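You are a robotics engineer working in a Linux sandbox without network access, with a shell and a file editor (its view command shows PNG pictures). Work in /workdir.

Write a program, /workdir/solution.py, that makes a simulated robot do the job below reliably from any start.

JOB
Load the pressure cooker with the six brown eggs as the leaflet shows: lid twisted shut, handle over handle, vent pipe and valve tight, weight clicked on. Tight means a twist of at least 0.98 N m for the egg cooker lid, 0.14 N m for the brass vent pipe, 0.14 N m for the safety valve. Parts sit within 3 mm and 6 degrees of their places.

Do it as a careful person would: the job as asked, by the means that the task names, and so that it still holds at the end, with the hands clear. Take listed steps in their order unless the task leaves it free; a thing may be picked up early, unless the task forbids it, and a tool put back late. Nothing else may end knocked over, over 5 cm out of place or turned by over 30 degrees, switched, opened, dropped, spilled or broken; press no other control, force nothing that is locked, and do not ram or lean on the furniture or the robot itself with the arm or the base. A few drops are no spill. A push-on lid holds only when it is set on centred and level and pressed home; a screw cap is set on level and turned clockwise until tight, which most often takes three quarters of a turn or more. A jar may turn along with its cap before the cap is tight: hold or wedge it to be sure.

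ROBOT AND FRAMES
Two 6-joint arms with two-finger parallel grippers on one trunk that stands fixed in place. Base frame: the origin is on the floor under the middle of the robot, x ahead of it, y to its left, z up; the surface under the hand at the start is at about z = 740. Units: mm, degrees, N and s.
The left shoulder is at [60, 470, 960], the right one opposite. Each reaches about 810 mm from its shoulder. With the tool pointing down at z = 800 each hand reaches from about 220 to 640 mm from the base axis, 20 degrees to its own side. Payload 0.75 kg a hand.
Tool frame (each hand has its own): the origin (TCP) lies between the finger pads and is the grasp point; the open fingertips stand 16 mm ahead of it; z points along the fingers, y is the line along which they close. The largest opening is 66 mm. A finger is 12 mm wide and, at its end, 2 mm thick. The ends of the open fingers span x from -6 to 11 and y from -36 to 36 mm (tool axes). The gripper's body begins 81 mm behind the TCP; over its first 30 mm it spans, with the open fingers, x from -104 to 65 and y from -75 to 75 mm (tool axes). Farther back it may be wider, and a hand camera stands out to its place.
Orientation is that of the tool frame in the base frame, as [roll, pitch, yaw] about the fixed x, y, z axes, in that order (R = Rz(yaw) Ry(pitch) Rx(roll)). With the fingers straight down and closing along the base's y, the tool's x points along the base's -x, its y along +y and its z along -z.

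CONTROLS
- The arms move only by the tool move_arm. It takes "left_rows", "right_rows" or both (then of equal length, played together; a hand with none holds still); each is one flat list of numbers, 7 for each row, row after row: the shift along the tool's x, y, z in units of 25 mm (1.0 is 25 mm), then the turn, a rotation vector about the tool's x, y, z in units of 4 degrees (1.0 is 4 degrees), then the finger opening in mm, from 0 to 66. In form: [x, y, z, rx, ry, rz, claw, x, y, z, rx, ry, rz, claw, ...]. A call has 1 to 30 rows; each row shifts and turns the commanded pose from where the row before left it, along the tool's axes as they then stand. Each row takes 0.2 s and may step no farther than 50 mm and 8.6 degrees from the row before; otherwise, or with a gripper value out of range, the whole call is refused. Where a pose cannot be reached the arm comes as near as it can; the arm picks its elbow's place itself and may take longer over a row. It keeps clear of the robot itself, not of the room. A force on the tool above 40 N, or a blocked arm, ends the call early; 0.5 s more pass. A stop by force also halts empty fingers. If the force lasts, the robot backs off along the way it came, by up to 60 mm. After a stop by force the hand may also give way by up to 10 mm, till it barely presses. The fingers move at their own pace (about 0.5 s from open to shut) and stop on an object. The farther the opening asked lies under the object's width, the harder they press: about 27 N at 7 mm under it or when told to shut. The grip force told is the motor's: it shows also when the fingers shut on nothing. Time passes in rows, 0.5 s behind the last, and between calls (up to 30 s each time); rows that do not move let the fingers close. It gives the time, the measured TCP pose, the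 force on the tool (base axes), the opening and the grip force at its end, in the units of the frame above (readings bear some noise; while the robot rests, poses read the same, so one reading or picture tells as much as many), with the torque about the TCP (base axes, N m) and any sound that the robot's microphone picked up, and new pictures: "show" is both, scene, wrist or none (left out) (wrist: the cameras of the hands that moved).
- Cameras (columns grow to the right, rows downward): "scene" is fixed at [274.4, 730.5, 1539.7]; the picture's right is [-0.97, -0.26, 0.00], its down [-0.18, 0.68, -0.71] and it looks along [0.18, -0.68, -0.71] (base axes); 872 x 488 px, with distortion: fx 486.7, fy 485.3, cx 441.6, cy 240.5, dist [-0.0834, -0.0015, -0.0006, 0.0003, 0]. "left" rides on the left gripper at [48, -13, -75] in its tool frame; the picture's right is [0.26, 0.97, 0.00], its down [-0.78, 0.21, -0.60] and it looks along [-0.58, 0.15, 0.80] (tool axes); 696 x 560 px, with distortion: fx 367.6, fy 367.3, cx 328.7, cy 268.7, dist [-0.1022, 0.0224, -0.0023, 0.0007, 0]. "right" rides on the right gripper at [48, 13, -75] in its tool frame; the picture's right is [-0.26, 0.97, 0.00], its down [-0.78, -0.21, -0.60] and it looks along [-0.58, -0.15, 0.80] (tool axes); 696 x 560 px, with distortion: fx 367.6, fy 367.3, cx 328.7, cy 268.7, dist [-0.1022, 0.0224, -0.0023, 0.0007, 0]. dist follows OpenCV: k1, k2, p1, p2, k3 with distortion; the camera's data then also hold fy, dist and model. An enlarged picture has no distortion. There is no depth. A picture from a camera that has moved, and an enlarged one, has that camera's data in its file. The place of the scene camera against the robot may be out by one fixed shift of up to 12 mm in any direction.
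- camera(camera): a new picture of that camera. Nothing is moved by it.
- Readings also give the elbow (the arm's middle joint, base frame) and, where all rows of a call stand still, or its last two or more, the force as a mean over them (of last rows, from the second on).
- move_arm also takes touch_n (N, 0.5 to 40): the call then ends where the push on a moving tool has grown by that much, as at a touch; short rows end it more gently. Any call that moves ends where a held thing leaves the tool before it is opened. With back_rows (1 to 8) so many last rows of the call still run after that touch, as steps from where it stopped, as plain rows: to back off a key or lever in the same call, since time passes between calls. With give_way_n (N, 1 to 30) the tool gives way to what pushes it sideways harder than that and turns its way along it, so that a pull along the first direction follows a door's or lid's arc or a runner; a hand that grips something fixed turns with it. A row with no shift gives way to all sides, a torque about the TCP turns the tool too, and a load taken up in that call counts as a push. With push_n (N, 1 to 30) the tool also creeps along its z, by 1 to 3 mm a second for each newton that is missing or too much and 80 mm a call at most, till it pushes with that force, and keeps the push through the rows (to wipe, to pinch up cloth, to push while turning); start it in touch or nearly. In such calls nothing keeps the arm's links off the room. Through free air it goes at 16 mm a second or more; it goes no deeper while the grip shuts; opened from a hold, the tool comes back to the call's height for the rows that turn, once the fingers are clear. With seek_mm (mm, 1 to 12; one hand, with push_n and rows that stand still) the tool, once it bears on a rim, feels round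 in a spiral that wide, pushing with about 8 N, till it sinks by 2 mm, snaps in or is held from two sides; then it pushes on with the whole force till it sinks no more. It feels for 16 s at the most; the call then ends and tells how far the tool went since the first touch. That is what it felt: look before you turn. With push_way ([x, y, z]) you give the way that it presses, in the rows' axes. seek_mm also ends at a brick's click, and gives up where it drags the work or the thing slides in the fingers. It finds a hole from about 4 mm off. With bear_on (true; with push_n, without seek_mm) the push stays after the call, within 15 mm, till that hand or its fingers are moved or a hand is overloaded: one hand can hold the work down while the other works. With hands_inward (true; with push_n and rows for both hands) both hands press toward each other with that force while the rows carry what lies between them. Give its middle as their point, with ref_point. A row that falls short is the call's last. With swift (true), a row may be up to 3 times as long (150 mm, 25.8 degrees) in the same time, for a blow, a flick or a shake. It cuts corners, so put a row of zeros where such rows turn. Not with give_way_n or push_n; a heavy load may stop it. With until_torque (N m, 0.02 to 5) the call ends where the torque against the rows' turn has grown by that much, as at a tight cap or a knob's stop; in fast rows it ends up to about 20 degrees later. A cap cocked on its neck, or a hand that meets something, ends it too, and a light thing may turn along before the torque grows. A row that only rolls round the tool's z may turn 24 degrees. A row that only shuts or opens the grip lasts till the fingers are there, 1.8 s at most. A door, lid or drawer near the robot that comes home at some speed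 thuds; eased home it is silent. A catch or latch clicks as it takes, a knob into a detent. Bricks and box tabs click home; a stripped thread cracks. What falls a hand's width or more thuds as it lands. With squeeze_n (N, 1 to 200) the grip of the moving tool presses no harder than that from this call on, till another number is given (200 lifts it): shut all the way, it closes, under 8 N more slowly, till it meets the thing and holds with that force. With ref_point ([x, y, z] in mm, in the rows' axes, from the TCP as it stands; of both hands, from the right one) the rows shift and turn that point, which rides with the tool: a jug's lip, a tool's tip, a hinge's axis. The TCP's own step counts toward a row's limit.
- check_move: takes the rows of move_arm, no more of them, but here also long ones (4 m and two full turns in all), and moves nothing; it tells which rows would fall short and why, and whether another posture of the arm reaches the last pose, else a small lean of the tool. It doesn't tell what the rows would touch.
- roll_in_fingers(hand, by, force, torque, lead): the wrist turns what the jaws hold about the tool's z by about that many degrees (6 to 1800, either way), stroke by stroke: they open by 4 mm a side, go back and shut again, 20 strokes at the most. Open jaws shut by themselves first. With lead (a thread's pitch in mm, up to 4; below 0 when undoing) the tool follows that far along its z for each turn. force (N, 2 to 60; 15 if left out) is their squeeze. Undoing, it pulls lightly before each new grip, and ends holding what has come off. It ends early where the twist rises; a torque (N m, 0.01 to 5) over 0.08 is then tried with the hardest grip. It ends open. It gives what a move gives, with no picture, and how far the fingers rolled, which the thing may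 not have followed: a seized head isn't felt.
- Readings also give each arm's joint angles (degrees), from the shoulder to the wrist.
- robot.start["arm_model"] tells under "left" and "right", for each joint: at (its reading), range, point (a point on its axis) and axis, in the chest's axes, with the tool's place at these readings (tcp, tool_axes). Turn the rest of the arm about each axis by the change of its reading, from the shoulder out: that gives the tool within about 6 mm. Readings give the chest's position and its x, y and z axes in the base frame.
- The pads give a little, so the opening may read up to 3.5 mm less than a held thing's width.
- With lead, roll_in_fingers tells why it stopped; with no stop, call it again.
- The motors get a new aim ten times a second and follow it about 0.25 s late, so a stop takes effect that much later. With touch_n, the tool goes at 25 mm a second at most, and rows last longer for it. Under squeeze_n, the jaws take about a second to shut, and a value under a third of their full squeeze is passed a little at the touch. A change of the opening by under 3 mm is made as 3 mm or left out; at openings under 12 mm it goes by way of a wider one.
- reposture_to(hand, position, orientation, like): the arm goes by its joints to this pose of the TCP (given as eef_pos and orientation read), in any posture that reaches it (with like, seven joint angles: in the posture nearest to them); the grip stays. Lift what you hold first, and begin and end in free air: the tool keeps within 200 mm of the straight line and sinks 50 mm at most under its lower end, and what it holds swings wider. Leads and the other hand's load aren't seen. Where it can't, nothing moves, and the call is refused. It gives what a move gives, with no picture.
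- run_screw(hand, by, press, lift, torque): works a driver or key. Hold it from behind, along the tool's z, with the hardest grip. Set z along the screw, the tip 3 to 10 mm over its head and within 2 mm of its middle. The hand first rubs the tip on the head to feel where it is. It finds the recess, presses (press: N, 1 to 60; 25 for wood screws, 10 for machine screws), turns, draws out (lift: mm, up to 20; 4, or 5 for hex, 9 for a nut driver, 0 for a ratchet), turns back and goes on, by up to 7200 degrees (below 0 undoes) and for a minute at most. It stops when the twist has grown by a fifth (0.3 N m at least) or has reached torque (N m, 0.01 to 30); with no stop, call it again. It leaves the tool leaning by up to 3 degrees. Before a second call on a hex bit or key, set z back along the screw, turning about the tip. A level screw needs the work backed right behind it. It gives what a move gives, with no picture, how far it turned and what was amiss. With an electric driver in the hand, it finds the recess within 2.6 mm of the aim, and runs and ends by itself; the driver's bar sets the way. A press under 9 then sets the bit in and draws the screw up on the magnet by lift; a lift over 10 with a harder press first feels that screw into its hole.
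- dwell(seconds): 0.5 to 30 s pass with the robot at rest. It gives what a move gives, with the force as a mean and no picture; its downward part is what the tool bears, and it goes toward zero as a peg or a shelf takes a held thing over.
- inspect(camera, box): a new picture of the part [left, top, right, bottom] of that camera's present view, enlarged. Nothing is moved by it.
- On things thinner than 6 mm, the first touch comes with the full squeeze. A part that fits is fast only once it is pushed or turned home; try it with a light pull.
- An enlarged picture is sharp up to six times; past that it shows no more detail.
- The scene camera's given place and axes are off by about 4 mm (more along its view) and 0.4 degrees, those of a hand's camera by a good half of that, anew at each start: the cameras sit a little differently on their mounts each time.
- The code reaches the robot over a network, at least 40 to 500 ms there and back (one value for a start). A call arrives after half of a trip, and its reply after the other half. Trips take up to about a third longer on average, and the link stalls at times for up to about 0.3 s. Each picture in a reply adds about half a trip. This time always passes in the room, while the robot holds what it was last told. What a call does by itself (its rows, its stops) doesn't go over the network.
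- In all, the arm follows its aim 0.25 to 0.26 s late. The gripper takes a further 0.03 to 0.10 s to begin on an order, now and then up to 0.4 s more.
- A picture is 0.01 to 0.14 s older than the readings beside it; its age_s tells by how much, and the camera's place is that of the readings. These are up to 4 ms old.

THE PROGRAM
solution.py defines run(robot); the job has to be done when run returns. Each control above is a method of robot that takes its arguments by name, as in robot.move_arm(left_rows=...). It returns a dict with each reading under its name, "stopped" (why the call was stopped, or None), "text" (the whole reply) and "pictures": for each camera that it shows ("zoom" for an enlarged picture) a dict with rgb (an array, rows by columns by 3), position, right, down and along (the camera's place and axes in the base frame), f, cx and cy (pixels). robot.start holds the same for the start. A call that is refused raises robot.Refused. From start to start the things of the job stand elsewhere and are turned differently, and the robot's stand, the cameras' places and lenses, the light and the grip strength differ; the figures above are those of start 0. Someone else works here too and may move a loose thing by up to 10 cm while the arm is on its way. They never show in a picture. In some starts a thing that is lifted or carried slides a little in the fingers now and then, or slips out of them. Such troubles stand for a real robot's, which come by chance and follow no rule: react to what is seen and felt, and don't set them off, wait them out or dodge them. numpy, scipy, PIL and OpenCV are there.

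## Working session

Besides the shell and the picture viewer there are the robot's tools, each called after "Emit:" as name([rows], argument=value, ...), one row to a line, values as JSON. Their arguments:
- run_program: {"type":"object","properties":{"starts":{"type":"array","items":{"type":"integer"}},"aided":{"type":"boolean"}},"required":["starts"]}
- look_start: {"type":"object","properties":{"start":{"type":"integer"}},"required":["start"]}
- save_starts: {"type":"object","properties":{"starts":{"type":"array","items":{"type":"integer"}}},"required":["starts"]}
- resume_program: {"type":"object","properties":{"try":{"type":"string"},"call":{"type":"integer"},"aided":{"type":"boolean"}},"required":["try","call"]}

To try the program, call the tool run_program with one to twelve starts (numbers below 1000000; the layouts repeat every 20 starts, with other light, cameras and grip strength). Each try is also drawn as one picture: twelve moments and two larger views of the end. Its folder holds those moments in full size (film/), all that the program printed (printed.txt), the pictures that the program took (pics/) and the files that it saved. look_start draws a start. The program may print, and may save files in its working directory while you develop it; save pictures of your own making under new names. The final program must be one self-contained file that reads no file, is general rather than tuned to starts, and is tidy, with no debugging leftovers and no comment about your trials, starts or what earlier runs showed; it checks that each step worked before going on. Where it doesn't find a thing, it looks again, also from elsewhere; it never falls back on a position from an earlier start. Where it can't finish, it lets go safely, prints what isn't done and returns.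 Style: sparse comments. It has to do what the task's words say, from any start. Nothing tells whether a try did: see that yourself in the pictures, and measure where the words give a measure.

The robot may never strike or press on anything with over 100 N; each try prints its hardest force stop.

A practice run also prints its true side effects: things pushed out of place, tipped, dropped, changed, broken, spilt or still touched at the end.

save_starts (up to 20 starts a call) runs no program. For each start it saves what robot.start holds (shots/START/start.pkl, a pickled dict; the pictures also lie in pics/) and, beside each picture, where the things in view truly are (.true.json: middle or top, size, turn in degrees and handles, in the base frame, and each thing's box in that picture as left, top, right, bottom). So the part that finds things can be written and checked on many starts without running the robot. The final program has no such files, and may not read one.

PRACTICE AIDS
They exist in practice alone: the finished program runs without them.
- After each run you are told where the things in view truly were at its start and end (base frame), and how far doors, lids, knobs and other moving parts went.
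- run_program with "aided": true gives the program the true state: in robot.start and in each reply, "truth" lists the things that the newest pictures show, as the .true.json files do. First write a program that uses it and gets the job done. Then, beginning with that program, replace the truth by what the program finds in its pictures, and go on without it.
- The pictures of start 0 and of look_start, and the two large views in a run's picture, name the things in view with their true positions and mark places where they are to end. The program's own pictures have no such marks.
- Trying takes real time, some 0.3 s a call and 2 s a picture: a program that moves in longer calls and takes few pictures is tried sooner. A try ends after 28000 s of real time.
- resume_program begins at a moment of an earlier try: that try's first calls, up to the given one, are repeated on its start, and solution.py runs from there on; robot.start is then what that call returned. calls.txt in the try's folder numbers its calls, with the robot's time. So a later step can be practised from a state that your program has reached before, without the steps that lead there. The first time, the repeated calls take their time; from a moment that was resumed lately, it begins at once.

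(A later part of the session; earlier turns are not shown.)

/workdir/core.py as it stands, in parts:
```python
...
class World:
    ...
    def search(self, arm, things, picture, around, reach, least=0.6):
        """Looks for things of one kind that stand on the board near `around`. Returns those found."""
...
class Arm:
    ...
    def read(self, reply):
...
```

View /workdir/pics/m.png

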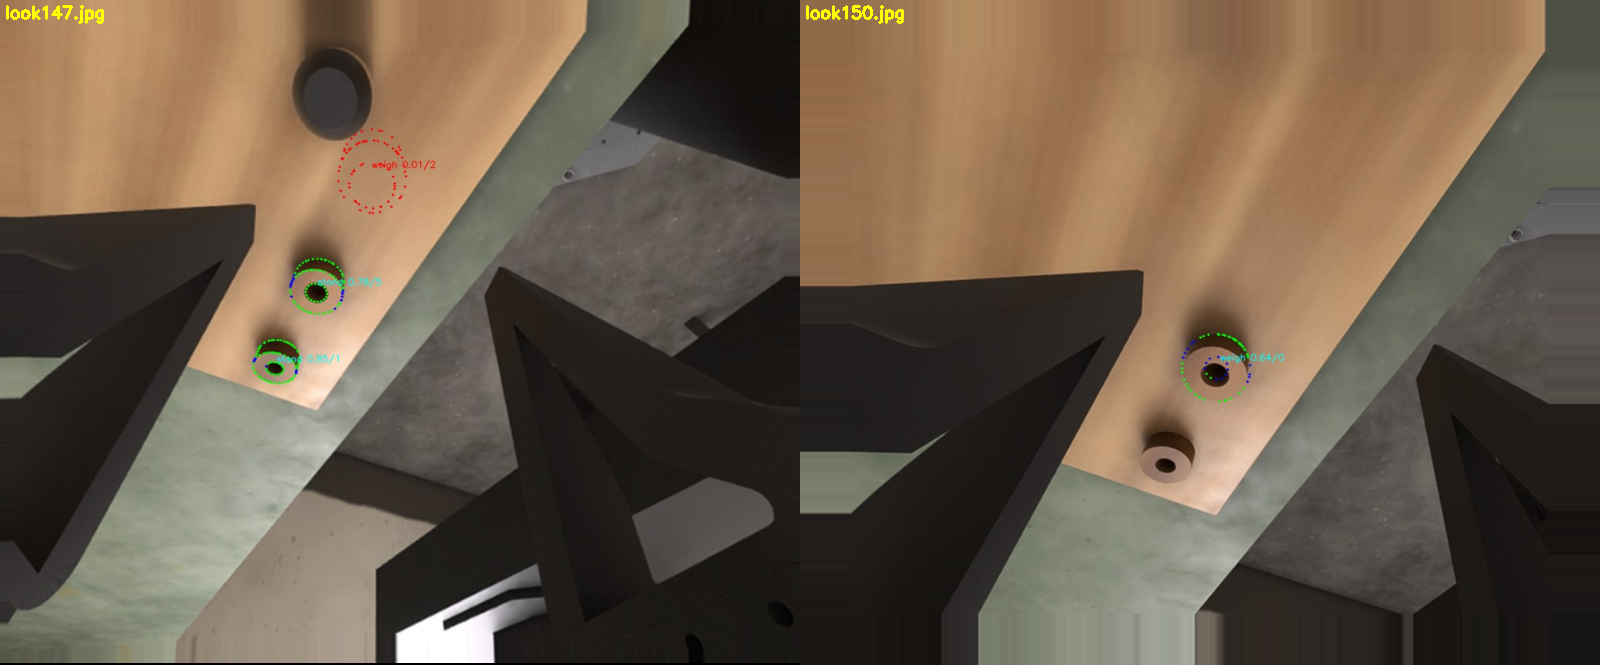

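```bash
cd /workdir && r=runs/042_start38/log.txt; awk '/NOTE lifted: rack/,/NOTE left/' $r | sed -E 's/ M \[[^]]*\]//; s/; egg.*//' | cut -c1-170 | sed -n '8,32p'; for s in 37 39 40 41 42 43 44 45 46 47 48; do python3 - $s <<'E'
import sys,re,numpy as np
L=open(f'/workdir/runs/042_start{sys.argv[1]}/log.txt').read().split('\n')
def tr(l): 
    m=re.search(r'true \[(.*?)\] yaw (\d+) tilt (\d+)',l); return np.array([float(v) for v in m[1].split()]),float(m[2]),int(m[3])
rk=[l for l in L if 'NOTE left' in l and 'rack est' in l][-1]; pt=[l for l in L if 'NOTE left: pot' in l][-1]
(r,ry,_),(p,py,_)=tr(rk),tr(pt)
eg=[tr(l) for l in L if 'NOTE left' in l and 'egg est' in l]
out=[]
for e,_,t in eg:
    d=min(np.linalg.norm(e[:2]-p[:2]-58*np.array([np.cos(a),np.sin(a)])) for a in np.radians(py+30+60*np.arange(6))); out.append(f'{d:.1f}/{e[2]:.0f}/t{t}')
print(sys.argv[1],'rack',(r-p)[:2].round(1),(ry-py)%60-30,'est',re.search(r'left (\[.*?\] \S+):',rk)[1],'eggs',*out)
E
done
```

```text
     rack 0.92/0/196 [ 2.4  0.1 86.9] 50.7
  look 17 [61] left at [ 365.6  165.8 1020.4]
     rack 0.82/1/159 [ 2.4  0.1 87.1] 50.7; lid 0.88/2/124 [541.2 268.  752.1] 215.0; pot 0.78/2/172 [ 442.5 -110.8  751.8] 225.3
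   [62] r n2 at [ 446.3 -111.6  956.3] lag [-0.9  1.   6.2  0.3 -0.2  0.1] F [12.8 10.6 -0.5] gap 21.1 supp -1.3
   [63] r n1 at [ 446.1 -111.6  955.6] lag [-0.7  1.  -1.1  0.3 -0.2  0.1] F [ 9.   6.8 -0.8] gap 21.1 supp -1.6
   [64] r n3 at [ 445.7 -110.7  947.9] lag [-0.3  0.1 -1.3  0.  -0.2  0.1] F [10.6  9.6  0.3] gap 21.1 supp -0.4
   [65] r n3 at [ 445.9 -110.3  939.1] lag [-0.6 -0.2 -0.4 -0.1  0.  -0.1] F [10.2  9.7 -1. ] gap 21.1 supp -1.4
   [66] r n3 at [ 445.8 -110.5  930. ] lag [-0.4 -0.1  0.6 -0.2  0.1 -0.1] F [5.8 5.9 0.1] gap 21.1 supp -0.2
   [67] r n2 at [ 445.8 -111.3  923.2] lag [-0.3  0.7 -0.4  0.2 -0.1  0.1] F [-0.4  0.5  0.8] gap 21.1 supp 0.2
   [68] r n3 at [ 445.1 -111.7  913.6] lag [ 0.3  1.1  1.3  0.2 -0.1  0.2] F [2.1 1.2 0.5] gap 21.1 supp -0.1
   [69] r n2 at [ 445.3 -110.4  908.6] lag [ 0.1 -0.1 -1.7 -0.3  0.2 -0.1] F [ 0.1 -0.3  2.8] gap 21.1 supp 2.2
   [70] r n3 at [ 445.9 -110.   898. ] lag [-0.6 -0.5  1.   0.  -0.  -0.2] F [-0.8 -1.8  1.9] gap 21.1 supp 1.3
  look 18 [71] right at [ 445.9 -110.   898. ]
     rack 0.93/0/194 [ 2.4  0.2 87. ] 50.7; pot 0.84/2/138 [ 442.3 -110.7  751.8] 225.4
   [72] r n2 at [ 446.5 -110.8  891.7] lag [-1.5  0.4 -1.1 -0.1  0.1  0.1] F [0.9 0.6 1.1] gap 21.1 supp 0.3
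   [73] r n3 at [ 445.5 -111.5  883.5] lag [-0.6  1.  -0.2 -0.1  0.   0.2] F [ 0.2 -0.1  1.5] gap 21.1 supp 0.5
   [74] r n2 at [ 445.3 -110.5  876. ] lag [-0.4  0.1  0.1 -0.1  0.   0.1] F [ 1.3 -0.3  1.7] gap 21.1 supp 0.7
   [75] r n2 at [ 444.2 -110.5  868.5] lag [ 0.8  0.   0.5  0.3 -0.2 -0. ] F [-1.3 -0.4  0.9] gap 21.1 supp -0.1
   [76] r n2 at [ 444.9 -109.3  862.6] lag [ 0.1 -1.1 -0.9  0.2 -0.1  0. ] F [ 0.1 -0.2  1.6] gap 21.1 supp 0.3
   [77] r n3 at [ 444.1 -109.2  852.5] lag [ 0.8 -1.2  1.9 -0.2 -0.  -0.1] F [1.  2.1 0.2] gap 21.1 supp -1.1
   [78] r n2 at [ 444.5 -111.2  847.9] lag [ 0.4  0.7 -0.6 -0.1  0.3 -0.2] F [1.2 0.3 1.5] gap 21.1 supp 0.2
   [79] r n2 at [ 446.4 -110.   842.7] lag [-1.4 -0.4 -2.7 -0.1  0.4 -0.1] F [-4.1 -4.2  2.3] gap 21.1 supp 0.7
   [80] r n3 at [ 447.1 -109.4  842.4] lag [-2.1 -1.  -9.6 -0.4  0.6 -0.1] F [ 1.2  0.2 11.9] gap 21.1 supp 10.3
  look 19 [81] right at [ 447.1 -109.4  842.4]
     rack 0.92/5/194 [ 3.   0.1 87. ] 50.6; pot 0.81/1/36 [ 442.3 -110.8  751.8] 225.4
37 rack [0.3 0.1] 0.0 est [-0.1  0.1  3.8] -0.1 eggs 0.5/791/t2 4.3/791/t4 4.1/791/t7 5.3/791/t3 3.2/791/t1 1.4/791/t7
39 rack [1.5 0.9] 0.0 est [-0.9  0.1  3.9] 0.1 eggs 1.6/791/t1 2.7/791/t1 5.5/791/t7 8.8/791/t8 9.1/791/t13 7.0/791/t4
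40 rack [1.3 1.5] 1.0 est [-1.8  0.1  3.8] 0.3 eggs 2.7/791/t0 1.6/791/t2 1.1/791/t0 3.5/791/t2 5.4/791/t4 5.1/791/t1
41 rack [ 0.7 -0.3] 0.0 est [-0.1  0.5  3.8] -0.1 eggs 1.5/791/t1 3.3/791/t15 5.3/791/t15 7.9/791/t0 3.9/791/t1 1.9/791/t4
42 rack [ 0.9 -0.5] 0.0 est [-0.9  0.6  3.8] 0.2 eggs 1.0/791/t1 2.5/791/t9 5.5/791/t12 7.0/791/t5 6.4/791/t7 5.0/791/t0
43 rack [ 0.1 -0.7] 0.0 est [-0.4 -0.2  3.9] 0.1 eggs 1.0/791/t2 3.0/791/t1 4.9/791/t11 6.3/791/t8 4.2/791/t19 4.1/791/t3
44 rack [ 0.7 -0.3] 0.0 est [-0.5  1.1  3.9] 0.0 eggs 2.3/791/t1 2.3/791/t11 5.3/791/t7 6.0/791/t2 4.4/791/t1 1.9/791/t1
45 rack [ 0.5 -0.1] 0.0 est [-0.3  0.5  3.9] 0.2 eggs 3.0/791/t1 5.6/791/t0 5.2/791/t1 4.8/791/t6 4.0/791/t4 2.2/791/t1
46 rack [-0.1  1.5] 0.0 est [-0.3 -1.7  3.9] 0.6 eggs 1.1/791/t0 1.5/791/t1 4.5/791/t4 3.5/791/t0 2.3/791/t0 0.6/791/t1
47 rack [ 0.1 -0.7] 0.0 est [-0.  -0.   3.9] 0.3 eggs 1.9/791/t1 5.1/791/t1 7.1/791/t10 6.8/791/t5 5.6/791/t3 1.4/791/t3
48 rack [1.3 0.1] 0.0 est [-1.   0.1  3.9] 0.1 eggs 1.4/791/t1 2.1/791/t7 4.9/791/t2 5.3/791/t0 5.0/791/t2 2.9/791/t1
```

```bash
cd /workdir && ls && wc -l src/*.py
```

```text
__pycache__
a.txt
b.txt
ba.pkl
ba.py
ba2.pkl
ba2.py
build.py
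core.py
core_old.py
crop.py
crop2.py
dbg.py
dev.py
droptest.py
ed.py
final.py
fing.pkl
fing.py
fm.py
geo.py
jl.py
jt.py
lidx.py
mont.py
n1.pkl
n1a.pkl
n2.pkl
n2a.pkl
old_sol031.py
pics
res.sh
runs
s1.pkl
s2.pkl
shapefit.py
shots
solution.py
src
src_ctx5
src_ctx7a
src_ctx8
src_ctx9
st.pkl
start0
t1.py
t10.py
t11.py
t12.py
t13.py
t14.py
t15.py
t16.py
t17.py
t18.py
t19.py
t2.py
t20.py
t21.py
t3.py
t4.py
t5.py
t6.py
t7.py
t8.py
t9.py
whole.py
  125 src/a_base.py
  154 src/b_shapes.py
   86 src/c_picture.py
  348 src/d_world.py
  332 src/e_arm.py
  339 src/f_cell.py
  451 src/g_job.py
    4 src/z_run.py
 1839 total
```

```bash
cd /workdir && cat src/g_job.py
```

```text
# ---------------------------------------------------------------- the job

class Job(Cell):
    HITCH, PIVOT = 178.0, 30.0
    EGG_LEAN, EGG_SEAT = -6.0, 17.2
    TWIST, LEVER = 24.8, 150.0
    TIGHT = 0.21

    def work(self):
        steps = [('finding the parts', self.survey), ('the rack into the pot', self.load_rack),
                 *[(f'egg {k + 1} into the rack', partial(self.load_egg, k)) for k in range(6)],
                 ('the lid onto the pot', self.put_lid_on), ('twisting the lid shut', self.shut_lid),
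                 ('screwing the vent pipe in', partial(self.screw_in, self.pipe, CENTRE_BOSS)),
                 ('screwing the safety valve in', partial(self.screw_in, self.valve, VALVE_BOSS)),
                 ('clicking the weight on', self.fit_weight)]
        steps = steps[self.done:]  # dev
        try:
            while steps:
                self.persist(steps[0][1])
                steps.pop(0)
                self.mark(steps)  # dev
        except (Trouble, self.robot.Refused) as trouble:
            print(f'Stopped: {trouble}. Not done: ' + ', '.join(name for name, _ in steps))
        for _ in range(3):
            with suppress(Trouble, self.robot.Refused):
                return self.recover()
        print('Not done: taking the hands clear')

    def persist(self, step):
        for self.attempt in range(7):
            try:
                if self.attempt:
                    self.recover()
                    self.retrieve()
                return step()
            except Mishap as mishap:
                print(f'Again: {mishap}')
        raise Trouble('too many attempts')

    def demand(self, met, fault):
        """A fine tolerance is worth two more attempts; after them the fault is only told."""
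        if not met and self.attempt < 2:
            raise Mishap(fault)
        if not met:
            print(f'Not right: {fault}')

    # ------------------------------------------------------------ sliding the pot

    def station(self, arm, reach, others):
        """The free place nearest to the pot where `arm` reaches all over it."""
        ring = np.vstack([lathe([(95, z)], 36) for z in (5, 17, 30)])
        stands = np.array([part.home[:3, 3] for part in (*self.eggs, self.pipe, self.valve)])
        places = [np.array([x, y, BOARD]) for x in stands[:, 0].min() + np.arange(55, 160, 5)
                  for y in range(-300, 301, 5)]
        for place in sorted(places, key=lambda place: span(place - self.pot.place)
                            + 12 * max(0, span(place - arm.shoulder) - reach)):
            if (min(span(place - stand) for stand in stands) > 130
                    and min(thing.distance(ring + place).min() for thing in others) > 14):
                return place
        raise Trouble('there is no room for the pot')

    def grip_pot(self):
        grips = [down([self.HITCH, 0, 76], 180, lean) for lean in (0, -12, -24, 12)]
        self.grasp(self.right, self.pot, grips, 29, 30)
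        self.hitch = inverse(self.right.pose) @ self.pot.pose

    def slide_pot(self, place, yaw=None):
        """Slides the gripped pot like a trailer: along its handle, or about a point just beyond its middle."""
        arm, pot = self.right, self.pot

        def pivot():
            return pot.place - self.PIVOT * heading(pot.yaw)

        def move(shift, turn):
            start, centre = flat([*pot.place[:2], BOARD], pot.yaw) @ inverse(self.hitch), pivot()
            count = int(max(span(shift) / 10, abs(turn) / 3)) + 1
            poses = [moved(turned(start, centre, turn * k / count * UP), shift * k / count) for k in range(1, count + 1)]
            arm.haul(poses)
            if span(arm.lag) > 5:
                arm.haul([moved(poses[-1], arm.lag[:3] * [part, part, 0]) for part in (0.5, 1)])
            reached = arm.pose @ self.hitch
            pot.put(flat([*reached[:2, 3], BOARD], bearing(reached[:3, 0])), 5, 3, 0.4, 0.4)

        way = place - self.PIVOT * heading(pot.yaw if yaw is None else yaw) - pivot()
        if span(way) > 15:
            move(np.zeros(3), wrap(bearing(way) - pot.yaw, 180))
            move(heading(pot.yaw) * (way @ heading(pot.yaw)), 0)
        if yaw is not None:
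            move(np.zeros(3), wrap(yaw - pot.yaw))
        arm.relax()
        arm.fingers(56, 2)
        arm.rise(90)
        yaw = pot.yaw - 180
        self.travel(arm, arm.near(down([*(pot.place - 170 * heading(yaw))[:2], 1020], yaw, 5)))
        self.find(arm, pot)
        self.note('slid', pot)  # dev

    def fetch_pot(self):
        """Brings the pot within the right arm's reach."""
        for _ in range(3):
            if span(self.pot.place - self.right.shoulder) < 548:
                return
            others = [thing for thing in (self.lid, self.rack, self.weight, *self.eggs) if not thing.holder]
            place = self.station(self.right, 522, others)
            if span(place - self.pot.place) < 22:
                return
            self.grip_pot()
            self.slide_pot(place)
        raise Trouble('the pot does not come within reach')

    # ------------------------------------------------------------ rack and eggs

    def load_rack(self):
        arm, rack, pot = self.right, self.rack, self.pot
        self.fetch_pot()
        outward = bearing(rack.place - arm.shoulder) - rack.yaw
        grips = [down([0, 0, 86], outward + turn, lean) @ frame([-3, 0, 0])
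                 for lean in (0, 12, 24) for turn in (0, 30, -30)]
        self.pick(arm, rack, grips, 120)
        self.watch(self.left, pot.place, -75)
        self.find(self.left, pot)
        yaw = rack.yaw + wrap(pot.yaw + 30 - rack.yaw, 60) - pot.yaw

        def hand(height):
            return flat(pot.place + height * UP, pot.yaw + yaw) @ inverse(rack.local)

        self.travel(arm, hand(POT_TOP + 35), 25)
        self.sees(arm)
        if not self.find(self.left, pot):
            raise Mishap('the pot was moved')
        if arm.lower(hand(60)):
            self.sees(arm)
            arm.lower(hand(FLOOR), 10)
        self.sees(arm)
        self.note('set down', rack)  # dev
        if rack.place[2] > BOARD + FLOOR + 6:
            raise Mishap('the rack does not go down into the pot')
        self.release(arm, 45, pot)
        rack.put(flat([*rack.place[:2], pot.place[2] + FLOOR], rack.yaw), 1.5, 2, 0.5, 0.2, pot)
        arm.rise(90)
        self.look(self.left)
        self.park(self.left)
        seen = rack in self.look(arm)
        self.note(f'left {rack.local[:3, 3]} {wrap(rack.yaw - pot.yaw - 30, 60):.1f}', rack)  # dev
        self.note('left', pot)  # dev
        self.demand(seen and span(rack.place - pot.place) < 2.3 and abs(wrap(rack.yaw - pot.yaw - 30, 60)) < 2.5,
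                    'the rack is not centred in the pot')

    def hole(self, number):
        """Where an egg sits, and the way from there to the pot's middle."""
        first = self.pot.yaw + wrap(self.rack.yaw - self.pot.yaw - 30, 60) + 30
        way = heading(first + 60 * number)
        return self.rack.place + HOLE_RING * way + (PLATE + self.EGG_SEAT) * UP, bearing(-way)

    def load_egg(self, number):
        arm, egg = self.right, self.eggs[number]
        self.fetch_pot()
        outward = bearing(egg.place - arm.shoulder)
        roll = wrap(self.hole(number)[1] - bearing(self.pot.place - arm.shoulder))
        yaws = sorted(range(0, 360, 15), key=lambda yaw: abs(wrap(yaw - outward) - np.clip(roll, -130, 130)))
        grips = [down([0, 0, -1.5], yaw, self.EGG_LEAN) @ frame([-3, 0, -7]) for yaw in yaws]
        self.pick(arm, egg, grips, 45)

        def hand(height):
            place, yaw = self.hole(number)
            pose = down([0, 0, 0], yaw, self.EGG_LEAN)
            if tilt(pose @ egg.local) > 4:
                return arm.carrying(place + height * UP, yaw)
            return moved(pose, place + height * UP - apply(pose, egg.local[:3, 3]))

        self.bring(arm, partial(hand, 100), self.pot, 28)
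        self.bring(arm, partial(hand, 55), self.pot, 12)
        self.note('over', egg)  # dev
        if tilt(hand(0)) > 9 and self.room(arm, hand(0), 50, egg, 0) < -5:
            raise Mishap('the egg has turned in the fingers')
        if arm.lower(hand(10)):
            arm.lower(hand(0), 1, 4)
        self.note(f'set down {egg.place - self.hole(number)[0]}', egg)  # dev
        if norm(egg.place - self.hole(number)[0]) > 5:
            self.sees(arm)
            if norm(egg.place - self.hole(number)[0]) > 5:
                raise Mishap('the egg does not go into its hole')
        self.release(arm, 50, self.rack, lean=2)
        self.rack.disturb(0.2)
        arm.rise(8, 5)
        arm.rise(90, 10)
        seen = egg in self.look(arm)
        self.note(f'left {seen} {egg.place - self.hole(number)[0]}', egg)  # dev
        self.demand(seen and norm(egg.place - self.hole(number)[0]) < 3 and tilt(egg.pose) < 6,
                    f'egg {number + 1} does not sit upright in its hole')

    # ------------------------------------------------------------ the lid

    def twist(self):
        """How far the lid's handle still stands from the pot's."""
        return wrap(self.lid.yaw - self.pot.yaw)

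    def put_lid_on(self):
        """The left hand lifts the lid out of the way, and the right slides the pot under it."""
        arm, lid, pot = self.left, self.lid, self.pot
        if lid.holder:
            self.park(self.right)
        place = self.station(arm, 535, [self.weight])
        yaw = bearing(self.right.shoulder - place) + 25
        away = span(place - pot.place) > 35 or abs(wrap(pot.yaw - yaw)) > 20
        if away:
            self.grip_pot()
        grips = [down([65, 0, 40.5], 0, lean) @ frame([-3, 0, -12]) for lean in (15, 25)]
        self.pick(arm, lid, grips, 60 if lid.holder else 150)
        if away:
            self.slide_pot(place, yaw)
        self.watch(self.right, pot.place, pot.yaw + 150, 250, 980)
        self.find(self.right, pot)

        def hand(height):
            return flat(pot.place + (LID_SEAT + height) * UP, pot.yaw + self.TWIST) @ inverse(lid.local)

        arm.go(arm.near(hand(65)), 20)
        arm.go(hand(40), 8)
        self.sees(arm)
        if not self.find(self.right, pot):
            raise Mishap('the pot was moved')
        self.note('over', lid)  # dev
        arm.lower(hand(22))
        self.look(self.right)
        self.note('close', lid)  # dev
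        arm.settle(hand(14))
        arm.lower(hand(0), 6, 5)
        self.note('set down', lid)  # dev
        self.release(arm, 50, pot, 1.5, 1.5, 3, 1.5)
        arm.rise(70, 10)
        seen = lid in self.look(self.right) + self.look(arm)
        self.note(f'released {lid.local[:3, 3]} {self.twist():.1f}', lid)  # dev
        self.note('released', pot)  # dev
        self.demand(seen and span(lid.local[:3, 3]) < 7 and lid.local[2, 3] < LID_SEAT + 4 and tilt(lid.local) < 1.6
                    and abs(self.twist() - self.TWIST) < 2, 'the lid does not sit on the pot')
        self.world.pin(lid, LID_SEAT * UP)

    def turn_lid(self, goal, leans):
        """The left hand holds the pot's ear while the right pushes the lid's handle round towards `goal`."""
        arm, lid, pot = self.right, self.lid, self.pot
        ears = [down([-117, 0, 79], 0, lean) @ frame([-3, 0, -13]) for lean in (25, 35)]
        self.grasp(self.left, pot, ears, 59, 45)
        self.reach(arm, lid, [down([self.LEVER, 0, 36], 180, lean) for lean in leans], 44, 45)
        start, centre, turn = arm.pose, pot.place, goal - self.twist()
        self.note('ready', lid)  # dev
        arc = [turned(start, centre, angle * UP) for angle in np.linspace(0, turn, 25)[1:]]
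        arm.haul([pose for pose in arc if arm.posture(pose) is not None])
        self.note('turning', lid)  # dev
        self.note('turning', pot)  # dev
        lid.put(pot.pose @ flat(LID_SEAT * UP, goal - 6 * np.sign(turn)), 0.5, 4, 0.5, 0.2, pot)
        pot.disturb()
        arm.relax()
        arm.fingers(66)
        self.left.fingers(66, 2)
        self.left.rise(70)
        arm.rise(60)
        self.look(self.left)
        self.look(arm)
        self.note('turned', lid)  # dev
        self.note('turned', pot)  # dev

    def squeeze_handles(self, radius=140.0, roll=14.0):
        """Shuts the fingers across both handles, rolled so that the lid's can pass the pot's. Returns the twist left."""
        arm, lid, pot = self.right, self.lid, self.pot
        tips = np.array([radius, (radius * np.radians(self.twist()) + 6) / 2, 79])
        grips = [turned(down(tips, 180, lean) @ frame([-3, 0, -17.5]), tips, [roll, 0, 0]) for lean in (0, 12)]
        self.reach(arm, pot, grips, 66, 45)
        arm.shut(20)
        arm.relax()
        arm.shut(20)
        twist = (arm.gap - 38.4) / 2.5
        self.note(f'tight {twist}', lid)  # dev
        self.note('tight', pot)  # dev
        lid.put(pot.pose @ flat(LID_SEAT * UP, twist), 0.5, 1.5, 0.5, 0.2, pot)
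        pot.disturb()
        arm.fingers(66, 2)
        arm.rise(85)
        return twist

    def shut_lid(self):
        """A lid whose thread has not taken lets its handle pass the pot's; it is set on anew."""
        for _ in range(3):
            if self.twist() > 8:
                self.turn_lid(-6, (0, 12, 24))
        twist = self.squeeze_handles() if self.twist() < 10 else self.twist()
        if -2.6 < twist < (3.3 if self.attempt < 2 else 5.5):
            return self.seal(twist)
        if twist > 0:
            self.turn_lid(self.TWIST + 12, (24, 12))
        self.persist(self.put_lid_on)
        raise Mishap("the lid did not come tight with its handle over the pot's")

    def seal(self, twist):
        """From now on the lid stands for the whole cooker."""
        lid, pot = self.lid, self.pot
        lid.put(flat([*lid.place[:2], BOARD + LID_SEAT], pot.yaw + twist), 3, 3, 0.5)
        pot.put(lid.pose @ flat(-LID_SEAT * UP, -twist), 0, 0, 0, 0, lid)
        lid.rest, pot.watched = LID_SEAT, False
        for thing in (self.rack, *self.eggs):
            thing.shown = False
        self.look(self.right)

    # ------------------------------------------------------------ pipe, valve and weight

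    def boss(self, at):
        return apply(self.lid.pose, at)

    def insert(self, at, turn, entry, rest):
        """Lowers the held part over a boss. It touches at the height `entry` and should sink to `rest`."""
        arm, part = self.left, self.left.load

        def hand(height, aside=0):
            place = self.boss(at)
            return arm.carrying(place + height * UP + aside, bearing(place - arm.shoulder) + turn)

        self.bring(arm, partial(hand, entry + 50), self.lid, 25)
        for attempt in range(5):
            self.bring(arm, partial(hand, entry + 22), self.lid, 8)
            self.note('over', part)  # dev
            self.note('over', self.lid)  # dev
            aside = 1.5 * (attempt > 1) * heading(120 * attempt)
            arm.lower(hand(entry + 4, aside), step=6)
            arm.settle(hand(entry + 3, aside))
            arm.lower(hand(rest, aside), 8, 3, 4)
            self.note(f'in {part.place - self.boss(at)}', part)  # dev
            if part.place[2] - self.boss(at)[2] < (entry + rest) / 2:
                return
        raise Mishap(f'the {part.name} does not go in')

    def collar_grips(self, part):
        outward = bearing(part.place - self.left.shoulder) - bearing(self.footing(part)[:3, 0])
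        yaws = sorted(range(30, 360, 60), key=lambda yaw: abs(wrap(yaw - outward - 40)))
        return [down([0, 0, 2], yaw) @ frame([-0.7, 0, -17.5]) for yaw in yaws]

    def run_down(self):
        """Turns the gripped part as far as the wrist goes. False where it begins to bind."""
        return self.left.roll(self.left.q[5] + 164, 11.3, until_torque=0.12)

    def tighten(self):
        """Turns the gripped part on in small steps. Returns the twist that it came to take."""
        arm, twists = self.left, [0.0, 0.0]
        while len(twists) < 22 and arm.q[5] > -168 and np.mean(twists[-2:]) < self.TIGHT:
            twists.append(arm.wrench(2))
        print('twists', np.round(twists, 2).tolist(), arm.gap)  # dev
        return np.convolve(twists, [0.5, 0.5]).max()

    def start_screw(self, part, at):
        arm = self.left
        self.pick(arm, part, self.collar_grips(part), 40)
        for _ in range(3):
            self.insert(at, 150, STUD, 4.5)
            if tilt(part.local) > 4:
                raise Mishap(f'the {part.name} has turned in the fingers')
            self.run_down()
            self.lid.disturb(0.3)
            self.sees(arm)
            self.note(f'started {part.place - self.boss(at)}', part)  # dev
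            if part.place[2] - self.boss(at)[2] < 5 or arm.strain(9) < 4:
                arm.relax()
                self.release(arm, 36, self.lid)
                return
        raise Mishap(f'the thread of the {part.name} does not take')

    def regrip(self, part, at):
        """Rolls the open hand back by sixths of a turn and takes the part by its collar."""
        arm = self.left
        arm.roll(-60 * ((168 - arm.q[5]) // 60))
        self.lid.disturb(0.6)
        if not {part, self.lid} & set(self.look(arm)):
            raise Mishap(f'the {part.name} is not between the fingers')
        tips = [*part.place[:2], self.boss(at)[2] + 2.5]
        arm.settle(down(tips, bearing(-arm.pose[:3, 0])) @ frame([-0.5, 0, -17.5]))
        arm.relax()
        arm.shut(200)
        if abs(arm.gap - part.width) > 4.5:
            self.lose(arm, part)
            raise Mishap(f'the grip on the {part.name} missed')

    def screw_in(self, part, at):
        arm, lid = self.left, self.lid
        self.park(self.right)

        def seat(yaw):
            part.put(flat(self.boss(at) + 1.5 * UP, yaw), 0.5, 3, 1.5, holder=lid)

        if norm(part.place - self.boss(at)) < 10:
            seat(part.yaw)
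            on_lid = inverse(self.footing(lid)) @ self.footing(part)
            self.reach(arm, lid, [on_lid @ grip for grip in self.collar_grips(part)], 36, 40)
        else:
            self.start_screw(part, at)
        twist = 0.0
        for _ in range(12):
            seat(bearing(arm.pose[:3, 1]))
            self.regrip(part, at)
            twist = self.tighten() if twist > 0.08 or not self.run_down() else 0.0
            self.note(f'turn {twist:.2f}', part)  # dev
            held = abs(arm.gap - part.width) < 4.5
            arm.relax()
            arm.fingers(36)
            seat(bearing(arm.pose[:3, 1]))
            if not held:
                raise Mishap(f'the {part.name} has left the fingers')
            if twist >= self.TIGHT:
                break
        else:
            raise Trouble(f'the {part.name} does not get tight')
        arm.rise(70)
        lid.disturb(1.5)
        self.find(arm, lid)
        self.note(f'tight {part.place - self.boss(at)}', part)  # dev
        self.note('tight', lid)  # dev
        self.demand(norm(part.place - self.boss(at)) < 2.5, f'the {part.name} is not down on its boss')

    def fit_weight(self):
        arm, weight = self.left, self.weight
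        if weight.holder is not self.lid:
            outward = bearing(weight.place - arm.shoulder)
            yaws = sorted(range(0, 360, 15), key=lambda yaw: abs(wrap(yaw - outward)))
            grips = [down([0, 0, height], yaw, lean) @ frame([-1.5, 0, -17.5])
                     for lean in (0, 15, 30) for height in (7, 13) for yaw in yaws]
            self.pick(arm, weight, grips, 40)
            arm.snapped = False
            self.insert(CENTRE_BOSS, 40, PIPE_TOP, 15)
            self.release(arm, 44, self.lid, 0.7, 2, 2)
            arm.rise(50)

        def hand(height):
            top = self.boss(CENTRE_BOSS)
            top[2] = weight.heights()[1] + height
            return down(top, bearing(top - arm.shoulder)) @ frame([-3, 0, -17.5])

        for force in (27, 30, 33):
            self.bring(arm, partial(hand, 30), self.lid, 20)
            arm.fingers(0, 3)
            arm.lower(hand(4))
            arm.settle(hand(3))
            arm.lower(hand(0), 6, 3)
            self.note('to press', weight)  # dev
            arm.press(force)
            self.note('pressed', weight)  # dev
            arm.rise(100)
            if arm.snapped:
                break
        else:
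            raise Trouble('the weight does not click')
        self.find(arm, self.lid)
        self.note(f'end {weight.place - self.boss(CENTRE_BOSS)}', weight)  # dev
```

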